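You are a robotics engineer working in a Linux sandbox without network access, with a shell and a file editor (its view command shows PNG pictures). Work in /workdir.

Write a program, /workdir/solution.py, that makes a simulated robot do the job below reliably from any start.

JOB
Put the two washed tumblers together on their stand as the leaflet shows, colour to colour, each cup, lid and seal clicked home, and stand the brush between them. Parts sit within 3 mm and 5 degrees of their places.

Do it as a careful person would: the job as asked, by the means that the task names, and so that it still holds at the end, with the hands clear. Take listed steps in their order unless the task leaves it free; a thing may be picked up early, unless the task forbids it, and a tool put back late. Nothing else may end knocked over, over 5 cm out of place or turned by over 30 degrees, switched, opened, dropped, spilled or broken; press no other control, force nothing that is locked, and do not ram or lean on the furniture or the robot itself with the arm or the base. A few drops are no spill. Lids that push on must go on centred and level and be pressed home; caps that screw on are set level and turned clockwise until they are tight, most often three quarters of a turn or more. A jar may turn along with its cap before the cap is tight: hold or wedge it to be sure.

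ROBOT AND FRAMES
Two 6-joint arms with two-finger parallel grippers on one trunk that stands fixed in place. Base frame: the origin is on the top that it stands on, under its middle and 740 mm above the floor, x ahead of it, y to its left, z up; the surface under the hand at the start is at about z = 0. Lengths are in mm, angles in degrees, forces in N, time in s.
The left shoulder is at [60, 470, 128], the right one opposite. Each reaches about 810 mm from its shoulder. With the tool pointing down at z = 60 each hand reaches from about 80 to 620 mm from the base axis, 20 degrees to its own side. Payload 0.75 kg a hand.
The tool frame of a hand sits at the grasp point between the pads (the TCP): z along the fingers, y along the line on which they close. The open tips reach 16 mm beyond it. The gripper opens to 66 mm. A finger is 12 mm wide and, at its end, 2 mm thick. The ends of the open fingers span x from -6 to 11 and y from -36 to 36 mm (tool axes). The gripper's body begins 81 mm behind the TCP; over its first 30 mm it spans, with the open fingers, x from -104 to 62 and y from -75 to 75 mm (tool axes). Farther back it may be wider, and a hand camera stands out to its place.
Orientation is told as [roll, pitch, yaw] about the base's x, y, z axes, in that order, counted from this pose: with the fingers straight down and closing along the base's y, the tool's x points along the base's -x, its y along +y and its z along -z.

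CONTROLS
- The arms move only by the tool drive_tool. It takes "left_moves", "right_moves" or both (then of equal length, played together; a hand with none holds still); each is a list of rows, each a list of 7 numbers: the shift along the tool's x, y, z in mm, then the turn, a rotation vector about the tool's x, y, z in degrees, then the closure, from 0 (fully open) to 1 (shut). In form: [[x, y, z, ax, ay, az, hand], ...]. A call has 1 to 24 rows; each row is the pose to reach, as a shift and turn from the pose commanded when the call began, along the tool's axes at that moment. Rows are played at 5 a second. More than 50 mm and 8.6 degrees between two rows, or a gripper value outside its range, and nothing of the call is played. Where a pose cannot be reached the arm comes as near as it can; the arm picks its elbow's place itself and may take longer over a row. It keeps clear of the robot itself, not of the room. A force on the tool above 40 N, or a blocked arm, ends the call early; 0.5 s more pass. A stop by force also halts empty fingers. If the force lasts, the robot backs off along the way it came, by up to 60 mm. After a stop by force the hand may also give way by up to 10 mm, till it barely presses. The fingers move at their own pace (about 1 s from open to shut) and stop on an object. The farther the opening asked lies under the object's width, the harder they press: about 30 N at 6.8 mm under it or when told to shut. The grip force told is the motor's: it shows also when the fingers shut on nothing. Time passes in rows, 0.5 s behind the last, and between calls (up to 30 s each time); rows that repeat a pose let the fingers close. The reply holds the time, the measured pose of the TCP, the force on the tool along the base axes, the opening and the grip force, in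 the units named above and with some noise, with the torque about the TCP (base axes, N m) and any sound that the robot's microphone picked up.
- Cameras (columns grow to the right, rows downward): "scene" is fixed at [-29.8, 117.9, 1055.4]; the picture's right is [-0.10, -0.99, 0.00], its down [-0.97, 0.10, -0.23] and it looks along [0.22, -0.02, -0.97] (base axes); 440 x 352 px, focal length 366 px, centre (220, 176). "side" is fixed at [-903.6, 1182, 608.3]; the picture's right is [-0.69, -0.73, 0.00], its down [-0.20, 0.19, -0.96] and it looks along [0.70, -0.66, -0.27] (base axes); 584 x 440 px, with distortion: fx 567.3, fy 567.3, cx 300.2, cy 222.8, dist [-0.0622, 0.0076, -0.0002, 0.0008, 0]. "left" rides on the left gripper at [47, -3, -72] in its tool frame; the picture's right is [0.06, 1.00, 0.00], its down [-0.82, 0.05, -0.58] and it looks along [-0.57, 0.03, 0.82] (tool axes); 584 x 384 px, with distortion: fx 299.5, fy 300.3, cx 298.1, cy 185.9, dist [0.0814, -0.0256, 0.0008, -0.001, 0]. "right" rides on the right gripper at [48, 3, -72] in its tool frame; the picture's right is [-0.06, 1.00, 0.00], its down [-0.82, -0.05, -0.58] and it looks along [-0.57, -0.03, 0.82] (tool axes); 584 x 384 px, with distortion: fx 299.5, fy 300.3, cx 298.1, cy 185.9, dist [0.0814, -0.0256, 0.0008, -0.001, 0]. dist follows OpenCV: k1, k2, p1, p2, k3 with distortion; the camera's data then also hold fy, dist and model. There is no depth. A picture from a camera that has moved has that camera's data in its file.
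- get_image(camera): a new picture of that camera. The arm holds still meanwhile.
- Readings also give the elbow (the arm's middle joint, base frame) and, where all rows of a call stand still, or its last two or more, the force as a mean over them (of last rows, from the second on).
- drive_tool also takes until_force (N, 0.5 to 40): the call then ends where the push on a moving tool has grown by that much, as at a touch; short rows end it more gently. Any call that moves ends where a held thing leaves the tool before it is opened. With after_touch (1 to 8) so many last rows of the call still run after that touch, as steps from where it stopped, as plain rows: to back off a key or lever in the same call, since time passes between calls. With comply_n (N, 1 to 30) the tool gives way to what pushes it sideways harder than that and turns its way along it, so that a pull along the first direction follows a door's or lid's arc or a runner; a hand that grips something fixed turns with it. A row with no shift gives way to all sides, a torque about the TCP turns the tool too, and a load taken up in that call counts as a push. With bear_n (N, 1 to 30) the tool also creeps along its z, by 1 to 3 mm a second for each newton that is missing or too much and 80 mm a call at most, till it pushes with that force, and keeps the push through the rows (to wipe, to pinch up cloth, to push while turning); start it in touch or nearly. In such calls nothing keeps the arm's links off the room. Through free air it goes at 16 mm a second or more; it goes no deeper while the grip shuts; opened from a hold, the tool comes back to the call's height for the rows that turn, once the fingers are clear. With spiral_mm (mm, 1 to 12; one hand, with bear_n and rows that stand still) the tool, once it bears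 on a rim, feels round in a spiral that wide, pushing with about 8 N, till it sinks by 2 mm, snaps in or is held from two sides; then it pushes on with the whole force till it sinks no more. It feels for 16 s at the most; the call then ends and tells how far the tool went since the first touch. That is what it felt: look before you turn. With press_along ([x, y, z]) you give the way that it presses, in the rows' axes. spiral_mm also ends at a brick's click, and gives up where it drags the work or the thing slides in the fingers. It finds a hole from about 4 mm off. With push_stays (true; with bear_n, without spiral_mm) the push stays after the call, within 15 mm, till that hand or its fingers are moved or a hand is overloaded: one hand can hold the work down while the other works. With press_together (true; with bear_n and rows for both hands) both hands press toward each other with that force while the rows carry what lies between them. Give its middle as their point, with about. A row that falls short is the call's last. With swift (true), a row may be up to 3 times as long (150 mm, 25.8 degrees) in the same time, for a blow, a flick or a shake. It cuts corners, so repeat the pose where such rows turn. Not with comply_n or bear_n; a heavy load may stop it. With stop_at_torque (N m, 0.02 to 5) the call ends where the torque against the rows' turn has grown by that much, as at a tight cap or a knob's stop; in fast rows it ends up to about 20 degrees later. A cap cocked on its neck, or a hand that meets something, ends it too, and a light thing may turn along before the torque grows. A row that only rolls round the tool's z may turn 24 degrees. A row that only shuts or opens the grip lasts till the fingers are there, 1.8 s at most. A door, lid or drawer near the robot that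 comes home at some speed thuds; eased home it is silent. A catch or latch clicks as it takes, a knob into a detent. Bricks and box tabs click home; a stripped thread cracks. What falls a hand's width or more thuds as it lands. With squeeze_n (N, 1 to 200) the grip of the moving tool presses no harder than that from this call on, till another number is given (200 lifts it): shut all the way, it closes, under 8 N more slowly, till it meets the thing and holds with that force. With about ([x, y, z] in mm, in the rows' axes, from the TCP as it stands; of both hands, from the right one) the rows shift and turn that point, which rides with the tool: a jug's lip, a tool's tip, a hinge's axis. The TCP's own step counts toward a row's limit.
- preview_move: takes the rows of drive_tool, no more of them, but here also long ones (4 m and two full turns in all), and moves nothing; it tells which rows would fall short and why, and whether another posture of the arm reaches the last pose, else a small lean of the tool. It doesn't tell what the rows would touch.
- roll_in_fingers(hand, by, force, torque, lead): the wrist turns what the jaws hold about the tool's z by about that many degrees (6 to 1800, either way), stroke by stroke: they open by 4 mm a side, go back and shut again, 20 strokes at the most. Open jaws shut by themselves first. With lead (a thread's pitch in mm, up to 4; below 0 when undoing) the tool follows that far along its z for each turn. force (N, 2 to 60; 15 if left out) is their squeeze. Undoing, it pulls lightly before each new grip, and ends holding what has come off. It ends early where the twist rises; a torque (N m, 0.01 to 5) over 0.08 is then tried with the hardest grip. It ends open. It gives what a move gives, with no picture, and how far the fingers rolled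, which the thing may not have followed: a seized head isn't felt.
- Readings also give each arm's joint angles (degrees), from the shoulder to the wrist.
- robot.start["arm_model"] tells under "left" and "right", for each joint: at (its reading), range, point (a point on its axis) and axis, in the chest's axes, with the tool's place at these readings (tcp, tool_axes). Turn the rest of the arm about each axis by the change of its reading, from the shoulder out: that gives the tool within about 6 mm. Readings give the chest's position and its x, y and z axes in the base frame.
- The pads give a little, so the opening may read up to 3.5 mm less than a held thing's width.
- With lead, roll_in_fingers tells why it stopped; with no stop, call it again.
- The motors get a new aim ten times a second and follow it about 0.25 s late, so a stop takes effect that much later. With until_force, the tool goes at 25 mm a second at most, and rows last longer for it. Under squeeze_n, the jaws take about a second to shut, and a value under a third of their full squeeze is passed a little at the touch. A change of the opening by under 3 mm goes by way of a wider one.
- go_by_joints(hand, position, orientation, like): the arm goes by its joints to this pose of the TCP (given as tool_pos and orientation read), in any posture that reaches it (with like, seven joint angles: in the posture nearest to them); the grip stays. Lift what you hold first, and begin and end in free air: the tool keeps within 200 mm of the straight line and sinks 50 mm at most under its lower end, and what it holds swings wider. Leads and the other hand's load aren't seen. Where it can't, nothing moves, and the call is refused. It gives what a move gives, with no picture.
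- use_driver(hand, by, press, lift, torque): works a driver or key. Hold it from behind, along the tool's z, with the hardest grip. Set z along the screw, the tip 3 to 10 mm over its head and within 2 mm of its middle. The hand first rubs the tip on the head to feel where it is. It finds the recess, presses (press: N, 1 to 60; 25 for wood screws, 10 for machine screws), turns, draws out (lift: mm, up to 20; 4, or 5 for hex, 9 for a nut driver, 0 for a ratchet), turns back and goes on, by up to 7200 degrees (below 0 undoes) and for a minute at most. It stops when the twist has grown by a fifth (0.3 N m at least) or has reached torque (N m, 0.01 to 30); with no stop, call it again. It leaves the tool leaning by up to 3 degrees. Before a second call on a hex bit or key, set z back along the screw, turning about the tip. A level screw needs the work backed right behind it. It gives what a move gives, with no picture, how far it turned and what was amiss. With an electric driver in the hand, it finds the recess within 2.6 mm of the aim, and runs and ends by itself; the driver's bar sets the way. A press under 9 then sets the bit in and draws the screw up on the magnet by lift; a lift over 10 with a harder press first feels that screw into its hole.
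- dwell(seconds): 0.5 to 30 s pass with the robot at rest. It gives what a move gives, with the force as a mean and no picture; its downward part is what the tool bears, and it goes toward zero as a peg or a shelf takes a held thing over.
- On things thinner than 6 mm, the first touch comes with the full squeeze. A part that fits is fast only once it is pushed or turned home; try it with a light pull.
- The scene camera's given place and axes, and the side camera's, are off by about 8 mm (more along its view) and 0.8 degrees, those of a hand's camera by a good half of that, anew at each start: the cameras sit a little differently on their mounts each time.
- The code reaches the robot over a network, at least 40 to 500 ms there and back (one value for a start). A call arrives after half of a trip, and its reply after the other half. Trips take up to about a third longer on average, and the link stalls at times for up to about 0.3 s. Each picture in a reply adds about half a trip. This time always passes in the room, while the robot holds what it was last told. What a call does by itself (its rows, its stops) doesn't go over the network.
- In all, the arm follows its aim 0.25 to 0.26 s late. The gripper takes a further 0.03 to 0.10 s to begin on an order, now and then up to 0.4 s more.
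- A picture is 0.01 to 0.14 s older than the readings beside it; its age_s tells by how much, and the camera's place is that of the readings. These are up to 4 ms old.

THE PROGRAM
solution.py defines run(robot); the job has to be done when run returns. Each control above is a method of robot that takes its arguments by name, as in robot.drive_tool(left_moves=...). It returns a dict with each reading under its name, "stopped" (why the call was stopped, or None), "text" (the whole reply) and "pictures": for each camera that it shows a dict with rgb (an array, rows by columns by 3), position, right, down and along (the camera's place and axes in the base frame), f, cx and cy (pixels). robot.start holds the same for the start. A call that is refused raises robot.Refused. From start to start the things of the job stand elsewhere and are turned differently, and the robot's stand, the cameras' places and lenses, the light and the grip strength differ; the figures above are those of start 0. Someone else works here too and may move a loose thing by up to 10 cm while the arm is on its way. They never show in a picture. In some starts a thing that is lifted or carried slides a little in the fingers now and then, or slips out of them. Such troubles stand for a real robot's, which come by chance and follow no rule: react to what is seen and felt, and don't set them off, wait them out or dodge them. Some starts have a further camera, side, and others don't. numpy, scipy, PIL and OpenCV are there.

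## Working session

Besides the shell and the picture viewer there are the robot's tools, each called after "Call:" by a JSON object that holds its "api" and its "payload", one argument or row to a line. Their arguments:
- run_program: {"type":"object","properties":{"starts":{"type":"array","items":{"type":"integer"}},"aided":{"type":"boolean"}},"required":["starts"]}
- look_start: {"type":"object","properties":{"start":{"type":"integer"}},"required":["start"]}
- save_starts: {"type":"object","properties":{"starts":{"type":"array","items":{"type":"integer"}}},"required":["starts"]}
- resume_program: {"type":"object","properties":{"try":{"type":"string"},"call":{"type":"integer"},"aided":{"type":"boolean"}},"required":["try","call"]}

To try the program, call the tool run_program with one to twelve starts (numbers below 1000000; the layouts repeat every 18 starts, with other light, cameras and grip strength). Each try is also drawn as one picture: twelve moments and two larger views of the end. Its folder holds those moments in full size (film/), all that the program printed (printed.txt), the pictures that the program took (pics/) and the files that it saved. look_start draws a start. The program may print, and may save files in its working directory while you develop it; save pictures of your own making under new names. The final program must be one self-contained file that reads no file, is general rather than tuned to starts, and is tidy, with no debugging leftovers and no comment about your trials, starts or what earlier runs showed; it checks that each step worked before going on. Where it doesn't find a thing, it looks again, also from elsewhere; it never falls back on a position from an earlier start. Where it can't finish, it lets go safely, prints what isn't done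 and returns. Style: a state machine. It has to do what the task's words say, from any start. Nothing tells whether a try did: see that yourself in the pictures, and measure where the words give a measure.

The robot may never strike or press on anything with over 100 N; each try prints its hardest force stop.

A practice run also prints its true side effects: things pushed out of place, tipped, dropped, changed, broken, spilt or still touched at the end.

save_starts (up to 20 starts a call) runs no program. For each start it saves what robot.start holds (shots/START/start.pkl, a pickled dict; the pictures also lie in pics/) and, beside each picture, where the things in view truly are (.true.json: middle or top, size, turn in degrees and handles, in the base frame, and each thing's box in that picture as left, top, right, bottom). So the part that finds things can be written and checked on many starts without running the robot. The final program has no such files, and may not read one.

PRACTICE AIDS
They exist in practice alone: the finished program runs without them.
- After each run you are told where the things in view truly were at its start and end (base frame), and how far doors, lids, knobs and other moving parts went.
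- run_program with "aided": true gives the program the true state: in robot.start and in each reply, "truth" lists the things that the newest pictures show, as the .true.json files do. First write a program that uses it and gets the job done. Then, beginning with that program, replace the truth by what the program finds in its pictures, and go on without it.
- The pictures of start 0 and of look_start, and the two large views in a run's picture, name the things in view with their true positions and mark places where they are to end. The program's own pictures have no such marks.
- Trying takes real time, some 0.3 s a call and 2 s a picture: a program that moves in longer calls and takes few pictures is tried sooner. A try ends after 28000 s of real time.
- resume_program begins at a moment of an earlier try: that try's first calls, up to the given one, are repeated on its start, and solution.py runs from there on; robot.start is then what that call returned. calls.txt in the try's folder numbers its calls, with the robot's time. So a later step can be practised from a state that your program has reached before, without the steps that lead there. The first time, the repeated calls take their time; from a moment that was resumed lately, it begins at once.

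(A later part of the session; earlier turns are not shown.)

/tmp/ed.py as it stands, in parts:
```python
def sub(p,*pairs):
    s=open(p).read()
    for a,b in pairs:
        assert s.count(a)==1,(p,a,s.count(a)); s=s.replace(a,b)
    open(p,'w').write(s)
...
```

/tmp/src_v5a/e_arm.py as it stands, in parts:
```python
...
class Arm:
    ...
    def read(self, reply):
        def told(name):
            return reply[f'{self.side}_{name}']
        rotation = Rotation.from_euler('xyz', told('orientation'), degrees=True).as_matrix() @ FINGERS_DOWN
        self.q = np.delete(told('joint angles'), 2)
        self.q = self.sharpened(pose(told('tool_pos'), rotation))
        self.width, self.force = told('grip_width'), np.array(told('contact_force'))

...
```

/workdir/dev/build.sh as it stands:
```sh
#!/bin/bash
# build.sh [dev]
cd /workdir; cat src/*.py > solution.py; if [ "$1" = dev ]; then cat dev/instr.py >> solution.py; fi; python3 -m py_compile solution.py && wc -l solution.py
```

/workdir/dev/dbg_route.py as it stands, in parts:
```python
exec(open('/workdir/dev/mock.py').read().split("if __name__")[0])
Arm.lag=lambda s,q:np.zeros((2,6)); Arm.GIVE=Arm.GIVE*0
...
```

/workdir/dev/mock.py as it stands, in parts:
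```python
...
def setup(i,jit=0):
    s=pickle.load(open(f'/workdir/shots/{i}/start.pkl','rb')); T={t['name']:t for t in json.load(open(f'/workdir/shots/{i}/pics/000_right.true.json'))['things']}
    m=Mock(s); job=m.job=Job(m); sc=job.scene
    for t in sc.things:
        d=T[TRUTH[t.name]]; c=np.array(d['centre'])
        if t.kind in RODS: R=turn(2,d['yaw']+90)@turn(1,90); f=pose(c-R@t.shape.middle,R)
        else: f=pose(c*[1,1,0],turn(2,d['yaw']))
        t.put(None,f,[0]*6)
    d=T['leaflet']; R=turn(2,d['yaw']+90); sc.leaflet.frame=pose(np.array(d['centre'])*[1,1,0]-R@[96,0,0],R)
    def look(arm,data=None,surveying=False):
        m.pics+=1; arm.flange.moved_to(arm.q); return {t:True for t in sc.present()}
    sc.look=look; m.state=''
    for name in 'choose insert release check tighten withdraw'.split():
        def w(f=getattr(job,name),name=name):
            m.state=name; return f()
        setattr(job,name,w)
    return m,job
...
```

```bash
cd /workdir && cat src/b_shapes.py; cat dev/load.py; cat dev/ed.py; cat dev/survey.py
```

```text
# ------------------------------------------------------------------ shapes

class Turned:
    """A turned solid: its (radius, height) outline, a paint for each stretch, and its marked corners."""

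    def __init__(self, outline, paints, marked=(), at=(0, 0, 0)):
        self.corner = np.array(outline, float)
        self.run = np.roll(self.corner, -1, 0) - self.corner
        self.normal = unit(self.run[:, ::-1] * [1, -1])
        self.paints, self.marked, self.at = paints, marked, np.array(at, float)
        self.radius, self.height = self.corner.max(0)
        around = np.radians(np.arange(0, 360, 30))
        self.hull = np.vstack([self.ring(self.corner[i], around) for i in range(len(self.corner))]) + self.at

    @staticmethod
    def ring(rz, angles):
        rz = np.broadcast_to(rz, (len(angles), 2))
        return np.c_[rz[:, 0] * np.cos(angles), rz[:, 0] * np.sin(angles), rz[:, 1]]

    def facing(self, stretch, rz, angles, eye):
        """How squarely a stretch faces the eye at these angles, times the distance."""
        across = eye[0] * np.cos(angles) + eye[1] * np.sin(angles)
        return self.normal[stretch, 0] * (across - rz[0]) + self.normal[stretch, 1] * (eye[2] - rz[1])

    def edges(self, eye, spacing):
        """Yields points, tangents and outward directions of the edges that can show from the eye."""
        eye = eye - self.at
        for i, rz in enumerate(self.corner):
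            if rz[0] > 0:
                a = np.linspace(0, 2 * np.pi, int(np.clip(2 * np.pi * rz[0] / spacing, 16, 120)), False)
                before, after = self.facing(i - 1, rz, a, eye), self.facing(i, rz, a, eye)
                convex = self.run[i - 1] @ self.normal[i] > 0
                a = a[(before * after < 0) & convex | (i in self.marked) & (np.maximum(before, after) > 0)]
                yield (self.ring(rz, a) + self.at, self.ring((1, 0), a + np.pi / 2),
                       self.ring(unit(self.normal[i - 1] + self.normal[i]), a))
            count = int(np.linalg.norm(self.run[i]) / spacing)
            if self.normal[i, 0] > .7 and count:
                grazing = (rz[0] - self.normal[i, 1] * (eye[2] - rz[1]) / self.normal[i, 0]) / np.hypot(*eye[:2])
                if abs(grazing) < 1:
                    a = np.arctan2(eye[1], eye[0]) + np.repeat([1, -1], count) * np.arccos(grazing)
                    along = np.tile(np.arange(count) + .5, 2)[:, None] / count
                    yield (self.ring(rz + along * self.run[i], a) + self.at,
                           self.ring(unit(self.run[i]), a), self.ring(self.normal[i], a))

    def patches(self, eye):
        """Yields painted points that face the eye, with their paint and apparent area."""
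        eye = eye - self.at
        around = np.arctan2(eye[1], eye[0]) + np.radians(np.arange(0, 360, 24))
        for i, paint in enumerate(self.paints):
            length = np.linalg.norm(self.run[i])
            count = int(length / 16) + 1
            for j in range(count * (paint != '.')):
                rz = self.corner[i] + self.run[i] * (j + .5) / count
                square = self.facing(i, rz, around, eye) / np.linalg.norm(eye - UP * rz[1])
                best = square > np.clip(.7 * square.max(), .12, .4)
                yield (self.ring(rz + .3 * self.normal[i], around[best]) + self.at, paint,
                       square[best] * rz[0] * length / count)

    def hides(self, points, eye):
        """Which of the lines of sight from the points to the eye pass through the solid."""
        start, sight = (points - self.at)[:, None], (eye - points)[:, None]
        rise = np.where(self.run[:, 1] == 0, .02, self.run[:, 1])
        slope = self.run[:, 0] / rise
        r0, dr = self.corner[:, 0] + slope * (start[..., 2] - self.corner[:, 1]), slope * sight[..., 2]
        a = (sight[..., :2] ** 2).sum(-1) - dr ** 2
        b = (sight[..., :2] * start[..., :2]).sum(-1) - r0 * dr
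        square = b * b - a * ((start[..., :2] ** 2).sum(-1) - r0 ** 2)
        t = (np.array([1, -1])[:, None, None] * np.sqrt(np.abs(square)) - b) / np.where(a == 0, 1e-9, a)
        share = (start[..., 2] + t * sight[..., 2] - self.corner[:, 1]) / rise
        return ((square > 0) & (t > 0) & (t < 1) & (share >= 0) & (share <= 1)).any((0, 2))


class Flat:
    """Straight edges, and painted points between them."""

    def __init__(self, lines, paint='.', points=np.zeros((0, 3)), area=0.):
        self.lines, self.paint, self.points, self.area = np.array(lines, float), paint, np.array(points, float), area
        self.hull = self.lines.reshape(-1, 3)

    def edges(self, eye, spacing):
        for start, end in self.lines:
            along = np.linspace(.06, .94, int(np.linalg.norm(end - start) / spacing / 1.5) + 2)[:, None]
            yield start + along * (end - start), unit(end - start) + 0 * along, UP + 0 * along

    def patches(self, eye):
        if len(self.points):
            yield self.points, self.paint, np.full(len(self.points), self.area)

    def hides(self, points, eye):
        return np.zeros(len(points), bool)


class Shape:
    """Pieces in one frame. A rod also has ends, each a paint, the height where it stops and the way on."""

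    def __init__(self, *pieces, ends=()):
        self.pieces, self.ends = pieces, ends
        self.hull = np.vstack([piece.hull for piece in pieces])
        self.middle = (self.hull.min(0) + self.hull.max(0)) / 2
        self.reach = np.linalg.norm(self.hull - self.middle, axis=1).max()
        self.radius, self.height = np.hypot(*self.hull[:, :2].T).max(), self.hull[:, 2].max()
        self.girth_doubt = 0 if isinstance(pieces[0], Flat) else 30 / self.radius

    def edges(self, eye):
        spacing = max(np.linalg.norm(eye - self.middle) / 75, .8)
        return [np.vstack(x) for x in zip(*(e for piece in self.pieces for e in piece.edges(eye, spacing)))]

    def patches(self, eye):
        found = [p for piece in self.pieces for p in piece.patches(eye)]
        return (np.vstack([np.zeros((0, 3))] + [points for points, _, _ in found]),
                np.array([PAINTS.index(paint) for points, paint, _ in found for _ in points], int),
                np.concatenate([np.zeros(0)] + [area for _, _, area in found]))


PAINTS = 'townld'                   # teal, orange, wood, neutral, lighter or darker than all round
COLOURS = ('teal', 'orange')
BOARD, BOARD_TOP = np.array([100., 48.]), 12.      # half the board's length and width, and its height
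RING_AT = {'teal': (-56, -5.9, BOARD_TOP), 'orange': (56, -5.9, BOARD_TOP)}
TUBE_AT = (0, 31.4, BOARD_TOP)
OUTLINES = {
    'ring': ([(30.55, 0), (35.4, 0), (35.4, 12.4), (32.45, 12.4), (30.55, 10.5)], '.ccc.', (0, 1)),
    'boot': ([(0, 0), (27.9, 0), (29.4, 2.4), (29.5, 30), (27.05, 30), (25.7, 4.3), (0, 4.3)], '..c.cc.', (3, 4)),
    'cup': ([(0, 0), (22.4, 0), (24.6, 2.3), (24.6, 25), (26, 45), (28.1, 65), (29, 80), (28.9, 96.5),
             (28.9, 105), (26.7, 105), (20, 4), (0, 4)], '..ccccc.....', (7,)),
    'lid': ([(0, 0), (24, 0), (25, 1.9), (25, 8.65), (29.4, 8.65), (29.4, 19.55), (27.95, 21.9),
             (10.7, 21.9), (9.1, 20.4), (9.1, 1), (0, 1)], '....c.c....', (8,)),
    'seal': ([(0, 0), (7.4, 0), (8.4, 1.7), (8.4, 7.85), (13.4, 7.85), (13.4, 16.7), (12, 19), (7.05, 19),
              (4.85, 15.8), (4.85, 1), (0, 1)], '....c.c....', (7,)),
    'straw': ([(0, 0), (4, 0), (4, 170), (0, 170)], '.c..', ()),
    'brush': ([(0, 0), (3.4, 0), (4.8, 2), (4.8, 112), (2.1, 115.7), (0, 115.7)], '..n...', ()),
    'bristles': ([(0, 134.3), (1, 134.3), (4.3, 137), (4.3, 172), (1, 174.3), (0, 174.3)], '..n...', ()),
}
RESTS = {'stand': (0,), 'boot': (0, 90, 180), 'cup': (0, 87, 180), 'lid': (0, 180), 'seal': (0, 51, 90, 180),
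         'straw': (90,), 'brush': (90,)}        # the tilts at which a thing can rest on the table


def turned(kind, colour='', at=(0, 0, 0)):
    outline, paints, marked = OUTLINES[kind]
    return Turned(outline, paints.replace('c', colour[:1]), marked, at)


def part_shape(kind, colour):
    if kind == 'brush':
        return Shape(turned(kind), turned('bristles'), ends=[('d', 134.5, -1), ('d', 174, 1)])
    return Shape(turned(kind, colour), ends=[(colour[0], 0, -1), (colour[0], 170, 1)] if kind == 'straw' else ())


def stand_shape():
    corners = [(*BOARD * side, BOARD_TOP - .5) for side in ((-1, -1), (1, -1), (1, 1), (-1, 1))]
    wood = [(x, y, BOARD_TOP + .3) for x in (-88, -57, -20, 20, 57, 88) for y in (-43, -6, 40)]
    board = Flat(list(zip(corners, np.roll(corners, 1, 0))), 'w', [p for p in wood if p[1] != -6 or abs(p[0]) == 57], 90)
    tube = Turned([(6.2, 0), (10.2, 0), (10.2, 45.8), (6.2, 45.8)], '.w..', (3,), TUBE_AT)
    return Shape(board, tube, *(turned('ring', colour, RING_AT[colour]) for colour in COLOURS))


def finger_shape(width):
    """The edges of the two fingers that their own camera sees."""
    lines = np.array([[(-15.9, 3.9, -23), (-1.65, -.1, 15.8)], [(-1.65, -.1, 15.8), (8.4, -.07, 15.8)],
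                      [(8.4, 1.3, 15.8), (16, 19, -23)]]) + [0, width / 2, 0]
    return Shape(Flat(np.vstack([lines, lines * [1, -1, 1]])))


def slab(near, far):
    """Corners of a block between two cross-sections, each (x from, x to, y from, y to, z)."""
    return np.array([(x, y, s[4]) for s in (near, far) for x in s[:2] for y in s[2:4]], float)


def hand_blocks(width):
    """The hand as blocks in the tool frame: four for the fingers, then carriage, rail, camera, bracket, wrist."""
    half = width / 2
    finger = [slab((-1.7, 8.4, 0, 1.5, 15.8), (-16, 16, 3.9, 19, -23)) + [0, half, 0],
              slab((-16, 16, 3.9, 19, -23), (-27, 25, 6, 24, -46)) + [0, half, 0]]
    return finger + [f * [1, -1, 1] for f in finger] + [
        slab((-28, 33, -half - 26, half + 26, -44), (-28, 33, -half - 32, half + 32, -72)),
        slab((-27, 27, -75, 75, -72), (-27, 27, -75, 75, -102)),
        slab((27, 62, -16, 16, -66), (27, 62, -16, 16, -100)),
        slab((-104, -27, -24, 24, -81), (-104, -27, -24, 24, -128)),
        slab((-35, 35, -42, 42, -102), (-35, 35, -42, 42, -230))]


@functools.lru_cache
def hand_points(width):
    """Points over the hand's surface, and the berth that each should keep from things."""
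    points = []
    for block in hand_blocks(width):
        corners = block.reshape(2, 2, 2, 3)
        spacing = 30 if block[0, 2] < -100 else 16
        shares = [np.linspace(0, 1, int(np.abs(np.diff(corners, axis=i)).max() / spacing) + 2) for i in range(3)]
        blend = np.einsum('ia,jb,kc,abcx->ijkx', *(np.c_[1 - s, s] for s in shares), corners)
        outer = np.ones(blend.shape[:3], bool)
        outer[1:-1, 1:-1, 1:-1] = False
        points.append(blend[outer])
    points = np.vstack(points)
    return points, np.interp(points[:, 2], [-45, 8], [8, 0])
"""exec the src files in one namespace, plus debugging helpers"""
import glob,pickle,json,sys,time,os
for _f in sorted(glob.glob('/workdir/src/*.py')): exec(compile(open(_f).read(),_f,'exec'))
np.set_printoptions(precision=2,suppress=True,linewidth=170)
TRUTH={'stand':'tumbler stand','leaflet':'leaflet','brush':'straw brush'}
for c in COLOURS:
    for k,n in dict(boot='silicone boot',cup='tumbler',lid='tumbler lid',seal='straw seal',straw='straw').items(): TRUTH[f'{c} {k}']=f'{c} {n}'
class Fake:
    def __init__(s,start): s.start=start
def overlay(scene,arm,data,fits,scale=1,label=''):
    im=cv2.resize(data['rgb'][::-1,::-1,::-1],None,fx=scale,fy=scale,interpolation=cv2.INTER_CUBIC).copy(); view=scene.view(arm); W=arm.lens.size-1
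    cs,_=cv2.findContours(view.mask[::-1,::-1].copy(),cv2.RETR_LIST,cv2.CHAIN_APPROX_SIMPLE); cv2.drawContours(im,[(c*scale).astype(np.int32) for c in cs],-1,(90,90,0),1)
    for t in scene.things:
        if not t.known: continue
        pts,_,_,sh=view.edges(t,t.frame())
        if not len(pts): continue
        u=(W-arm.lens.project(apply(inverse(view.camera)@t.frame(),pts))+.5)*scale-.5; f=fits.get(t); col=(255,0,255) if f else (0,0,255) if t.missed else (0,255,255)
        for p in u: cv2.circle(im,tuple(np.round(p*16).astype(int).tolist()),8,col,-1,cv2.LINE_AA,4)
        cv2.putText(im,t.kind[:3]+(f' {f.edge*100:.0f}/{f.paint*100:.0f}/{f.shown*100:.0f}' if f else ''),tuple(np.clip(u.min(0)-[0,3],[0,10],None).astype(int).tolist()),0,.38,(0,255,0),1,cv2.LINE_AA)
    if scene.leaflet.frame is not None:
        f=apply(inverse(view.camera),scene.leaflet.face()[[0,1,3,2]])
        for a,b in zip(f,np.roll(f,1,0)):
            P=np.linspace(a,b,40); P=P[P[:,2]>30]
            for p in (W-arm.lens.project(P))*scale: cv2.circle(im,tuple(np.clip(p,-99,9999).astype(int).tolist()),1,(255,255,0),-1)
    cv2.putText(im,label,(4,im.shape[0]-5),0,.45,(0,255,255),1,cv2.LINE_AA)
    return im
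def sheet(ims,cols,out='/tmp/m.png'):
    ims=ims+[ims[0]*0]*(-len(ims)%cols); cv2.imwrite(out,np.vstack([np.hstack(ims[i:i+cols]) for i in range(0,len(ims),cols)]))
def errors(scene,truth):
    out={}
    for t in scene.things:
        if t.known and TRUTH[t.name] in truth:
            c=truth[TRUTH[t.name]]['centre']; m=apply(t.frame(),[96,0,133]) if t.kind=='leaflet' else t.middle()
            out[t.name+('?' if t.missed else '')]=np.round(m-c,1).tolist()
    if scene.leaflet.frame is not None and 'leaflet' in truth: out['leaflet']=np.round(apply(scene.leaflet.frame,[96,0,133])-truth['leaflet']['centre']).tolist()
    return out
def verbose():
    old=Fit.refine
    def f(s):
        old(s); print('     fit',s.thing.name,np.round(apply(s.result(),s.thing.shape.middle)),'yaw',round(bearing(s.result()[:3,2 if s.thing.kind in RODS else 0])),'e/p/shown %.2f %.2f %.2f'%(s.edge,s.paint,s.shown),'step',s.step); return s
    Fit.refine=f
if os.environ.get('V'): verbose()
import zlib,io
class _U(pickle.Unpickler):
    def persistent_load(s,p): return globals()[p[1]] if p[0]=='cls' else None
def snap(run,n):
    """job, (side,data,args,kwargs,truth)"""
    name=f'look_{n:03d}.pkz' if isinstance(n,int) else n
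    return _U(io.BytesIO(zlib.decompress(open(f'/workdir/runs/{run}/{name}','rb').read()))).load()
def reshape(job):
    sc=job.scene; sc.stand.shape=stand_shape(); sc.stand.fast=False
    for (k,c),t in sc.parts.items(): t.shape=part_shape(k,c); t.fast=getattr(t,"fast",False)
    for a in sc.arms.values(): a.fingers.shape=finger_shape(66.)
def zoom(fit,data,z=5,size=(400,400)):
    """crop round a fit: green found edges, red not found"""
    px,nr=fit.outline(); off,found=fit.picture.nearest_edges(px,nr,1.5); c=(px.min(0)+px.max(0))/2
    z=min(z,.9*min(np.array(size)/np.ptp(px,axis=0))); M=np.array([[-z,0,size[0]/2+z*c[0]],[0,-z,size[1]/2+z*c[1]]])
    im=cv2.warpAffine(data['rgb'][...,::-1].copy(),M,size,flags=cv2.INTER_CUBIC); im=(255*(im/255)**.7).astype(np.uint8); blur=np.hypot(.2,.12*fit.scale)
    for p,o,f in zip(px@M[:,:2].T+M[:,2],off,found): cv2.circle(im,tuple(np.round(p*16).astype(int).tolist()),20,(0,255,0) if f and abs(o)<.45+1.2*blur else (0,255,255) if f else (0,0,255),-1,cv2.LINE_AA,4)
    cv2.putText(im,f'{fit.thing.name} e{fit.edge:.2f} p{fit.paint:.2f} s{fit.shown:.2f}',(3,12),0,.45,(255,255,255),1,cv2.LINE_AA)
    return im
def sub(p,*pairs):
    s=open(p).read()
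    for a,b in pairs:
        assert s.count(a)==1,(p,a,s.count(a)); s=s.replace(a,b)
    open(p,'w').write(s)
def between(p,a,b,new):
    s=open(p).read(); i=s.index(a); j=s.index(b,i) if b else len(s); open(p,'w').write(s[:i]+new+s[j:])
"""offline replay of the survey; usage: survey.py RUN..."""
exec(open('/workdir/dev/load.py').read())
def shots(run,ns=range(1,11)):
    out=[]
    for n in ns:
        job,(side,data,a,k,truth)=snap(run,n)
        out.append((side,data,{s:(arm.q,arm.width) for s,arm in job.scene.arms.items()},truth))
    return out
class FakeLink:
    def __init__(s,start): s.robot=Fake(start); s.arms={}
def fresh(run):
    start=pickle.load(open(f'/workdir/runs/{run}/log.pkl','rb'))[0][3]   # any reading
    job,_=snap(run,1); old=job.scene
    start=dict(start)
    start['pictures']={side:data for side,data,_,_ in shots(run,(1,2))}
    for side,arm in old.arms.items():
        tool=forward(side,arm.q)
        start[side+'_joint angles']=np.insert(arm.q,2,0); start[side+'_tool_pos']=tool[:3,3]; start[side+'_grip_width']=66.
        start[side+'_orientation']=Rotation.from_matrix(tool[:3,:3]@FINGERS_DOWN).as_euler('xyz',degrees=True)
    return Scene(FakeLink(start))
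def short(t): return t.colour[:1]+t.kind[:3]
def report(sc,truth):
    """errors after taking out the common planar motion"""
    known=[t for t in sc.things if not t.lost() and TRUTH[t.name] in truth]
    A=np.array([t.middle() for t in known]); B=np.array([truth[TRUTH[t.name]]['centre'] for t in known],float)
    w=np.ones(len(A))
    for _ in range(8):
        a0,b0=w@A/w.sum(),w@B/w.sum(); H=((A-a0)[:,:2].T*w)@(B-b0)[:,:2]; ang=np.degrees(np.arctan2(H[0,1]-H[1,0],H[0,0]+H[1,1]))
        E=(A-a0)@turn(2,ang).T+b0-B; e=np.hypot(*E[:,:2].T); w=1/(1+(e/4)**2)
    yaw=(bearing(sc.stand.frame()[:3,0])+ang-truth['tumbler stand']['yaw']+180)%360-180 if not sc.stand.lost() else np.nan
    leaf=None if sc.leaflet.frame is None or 'leaflet' not in truth else np.round(apply(sc.leaflet.frame,[96,0,133])-truth['leaflet']['centre'])[:2].astype(int).tolist()
    return f"gauge {np.round(a0-b0)[:2]} {ang:+.1f} standyaw {yaw:+.1f} rms {np.sqrt(np.mean(np.minimum(e,10)**2)):.1f} bad {[(short(t),int(x)) for t,x in zip(known,e) if x>7]} lost {[short(t) for t in sc.things if t.lost()]} leaf {leaf}"
def replay_survey(run,verbose=False,upto=10):
    sc=fresh(run); truth={}; t0=time.process_time(); S=[]
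    for n,(side,data,state,tr) in enumerate(shots(run,range(1,upto+1)),1):
        for s,(q,w) in state.items(): sc.arms[s].q,sc.arms[s].width=q,w
        truth.update(tr); S.append(sc.shoot(sc.arms[side],data))
    study=sc.study
    def f(shot,*a):
        had=(); fits=study(shot,*a)
        if verbose: print([s is shot for s in S].index(True)+1,shot.arm.side,' '.join(f'{short(t)}:{f.score*100:.0f}/{f.shown*100:.0f}'+str(np.round(t.middle()-truth[TRUTH[t.name]]['centre']).astype(int).tolist()[:2] if TRUTH[t.name] in truth else '').replace(' ','') for t,f in fits.items() if t not in had),[short(t) for t in sc.things if t.known and t.missed])
        return fits
    sc.study=f; sc.survey(S)
    print(run,report(sc,truth),'views',''.join(str(sum(t in s.seen for s in S)) for t in sc.things),f'{time.process_time()-t0:.0f}s',flush=True)
    return sc,truth
if __name__=='__main__':
    for run in sys.argv[1:]: replay_survey(run.split('/')[-1],len(sys.argv)==2)
```

```bash
cd /workdir && python - <<'E'
exec(open('dev/ed.py').read())
sub('dev/mock.py',("    sc.look=look; m.state=''","    sc.look=look; sc.shoot=lambda *a:None; sc.find_leaflet=sc.survey=lambda *a:None; m.state=''"))
E
export OMP_NUM_THREADS=1; (timeout 560 python dev/mock.py 0 1 2 3 4 5 6 7 8 > /tmp/mock_a.txt 2>&1 &) ; timeout 560 python dev/mock.py 9 10 11 12 13 14 15 16 17 > /tmp/mock_b.txt 2>&1; sleep 15; cat /tmp/mock_a.txt /tmp/mock_b.txt
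```

```text
All parts are in their places.
0 tbo:L10(5) obo:L0(3) tcu:L10(2) ocu:L10(3) tli:L0(3) [L0] oli:R20(4) [R20] tse:L0(2) ose:R20(5) tst:R70(9) ost:R55(7) br:R55(8) | sim 435s calls 250 pics 84 cpu 15
All parts are in their places.
1 tbo:L0(3) obo:R10(4) tcu:L0(2) ocu:L10(2) tli:L0(2) [L0] oli:R10(3) [R10] tse:L0(2) ose:R10(3) tst:R70(8) ost:R80(8) br:R55(6) | sim 452s calls 255 pics 84 cpu 15
All parts are in their places.
2 tbo:R0(3) obo:R10(5) tcu:L20(4) ocu:R28(7) tli:L10(4) [L20] oli:R0(2) [R0] tse:L20(4) ose:R0(3) tst:R70(8) ost:R80(8) br:R70(8) | sim 444s calls 252 pics 84 cpu 15
All parts are in their places.
3 tbo:R10(6) obo:R0(3) tcu:L20(4) ocu:L42(16) tli:L20(5) [L20] oli:R10(2) [R0] tse:L20(5) ose:R0(2) tst:R80(8) ost:R80(8) br:R70(7) | sim 459s calls 254 pics 84 cpu 16
All parts are in their places.
4 tbo:R0(3) obo:R0(3) tcu:R10(3) ocu:L0(7)> ocu:R0(2) tli:R20(5) [R0] oli:R10(3) [R0] tse:L20(7) ose:R0(3) tst:R70(9) ost:R70(9) br:R-55(17) | sim 486s calls 270 pics 91 cpu 16
All parts are in their places.
5 tbo:R0(2) obo:L0(9)> obo:R0(4) tcu:R10(3) ocu:L42(12) tli:R28(7) [R0] oli:R10(3) [R0] tse:R28(7) ose:R0(2) tst:R70(8) ost:R80(9) br:R55(7) | sim 497s calls 271 pics 91 cpu 17
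All parts are in their places.
6 tbo:R0(3) obo:L0(3) tcu:L20(6) ocu:L0(3) tli:L28(8) [L28] oli:R0(3) [R10] tse:L28(10) ose:R0(3) tst:R70(8) ost:R70(10) br:R55(6) | sim 452s calls 254 pics 84 cpu 17
/workdir/src/e_arm.py:20: UserWarning: Gimbal lock detected. Setting third angle to zero since it is not possible to uniquely determine all angles.
  reply = getattr(self.robot, control)(**arguments)
All parts are in their places.
7 tbo:R0(4) obo:L35(15) tcu:R10(3) ocu:L35(13) tli:R10(3) [R0] oli:R10(4) [R0] tse:L20(5) ose:R-10(6) tst:R-90(10) ost:R-90(10) br:R55(6) | sim 471s calls 255 pics 84 cpu 15
All parts are in their places.
8 tbo:R0(3) obo:R20(9) tcu:R28(6) ocu:L35(10) tli:R28(8) [R0] oli:R10(3) [R0] tse:L0(8)> tse:R10(2) ose:R0(4) tst:R70(8) ost:R70(9) br:R55(6) | sim 475s calls 267 pics 91 cpu 14
All parts are in their places.
9 tbo:R0(4) obo:R0(2) tcu:L10(4) ocu:L35(11) tli:L10(4) [L10] oli:R10(4) [R10] tse:L10(4) ose:R0(3) tst:R80(8) ost:R80(8) br:R55(7) | sim 444s calls 251 pics 84 cpu 16
/workdir/src/e_arm.py:20: UserWarning: Gimbal lock detected. Setting third angle to zero since it is not possible to uniquely determine all angles.
  reply = getattr(self.robot, control)(**arguments)
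All parts are in their places.
10 tbo:R-10(3) obo:R0(2) tcu:R20(4) ocu:L28(6) tli:R20(5) [R0] oli:R10(3) [R0] tse:L35(10) ose:R0(3) tst:R70(8) ost:R90(9) br:R55(6) | sim 449s calls 252 pics 84 cpu 15
All parts are in their places.
11 tbo:R0(3) obo:R10(4) tcu:R35(8) ocu:L20(4) tli:R20(4) [R0] oli:R20(5) [R20] tse:L35(10) ose:R20(6) tst:R70(8) ost:R70(8) br:R55(5) | sim 436s calls 248 pics 84 cpu 15
All parts are in their places.
12 tbo:R0(2) obo:L20(9) tcu:L20(4) ocu:L20(5) tli:R10(3) [R0] oli:R10(4) [R0] tse:L20(5) ose:R0(3) tst:R70(9) ost:R80(8) br:R80(12) | sim 444s calls 250 pics 84 cpu 16
All parts are in their places.
13 tbo:R0(3) obo:R20(7) tcu:L10(3) ocu:L35(11) tli:L10(3) [L10] oli:R0(3) [R0] tse:L10(4) ose:R0(3) tst:R70(8) ost:R70(9) br:R55(6) | sim 435s calls 251 pics 84 cpu 16
All parts are in their places.
14 tbo:R0(4) obo:L0(3) tcu:L35(8) ocu:L10(3) tli:R28(8) [R10] oli:R20(5) [R20] tse:L35(10) ose:R20(5) tst:R70(8) ost:R70(8) br:R55(5) | sim 455s calls 255 pics 84 cpu 15
All parts are in their places.
15 tbo:R0(3) obo:R0(3) tcu:R35(8) ocu:L28(6) tli:R28(7) [R0] oli:R10(3) [R0] tse:L0(7)> tse:R0(2) ose:R0(3) tst:R90(10) ost:R-90(10) br:R-90(15) | sim 487s calls 270 pics 91 cpu 15
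All parts are in their places.
16 tbo:L10(5) obo:L-10(4) tcu:L10(3) ocu:L0(2) tli:L10(4) [L20] oli:R10(3) [R10] tse:L20(5) ose:R0(4) tst:R70(9) ost:R55(8) br:R55(6) | sim 452s calls 255 pics 84 cpu 16
All parts are in their places.
17 tbo:R10(3) obo:R-20(9) tcu:L10(3) ocu:L20(4) tli:L10(3) [L10] oli:R10(4) [R20] tse:L10(3) ose:R20(6) tst:R70(8) ost:R80(8) br:R55(7) | sim 430s calls 250 pics 84 cpu 14
```

```bash
cd /workdir && rm -rf /tmp/src_v5 && cp -r src /tmp/src_v5 && dev/build.sh dev && df -h . | tail -1 && du -sh runs
```

```text
2159 solution.py
/dev/vda        252G  5.2G   76G   7% /
3.8G	runs
```

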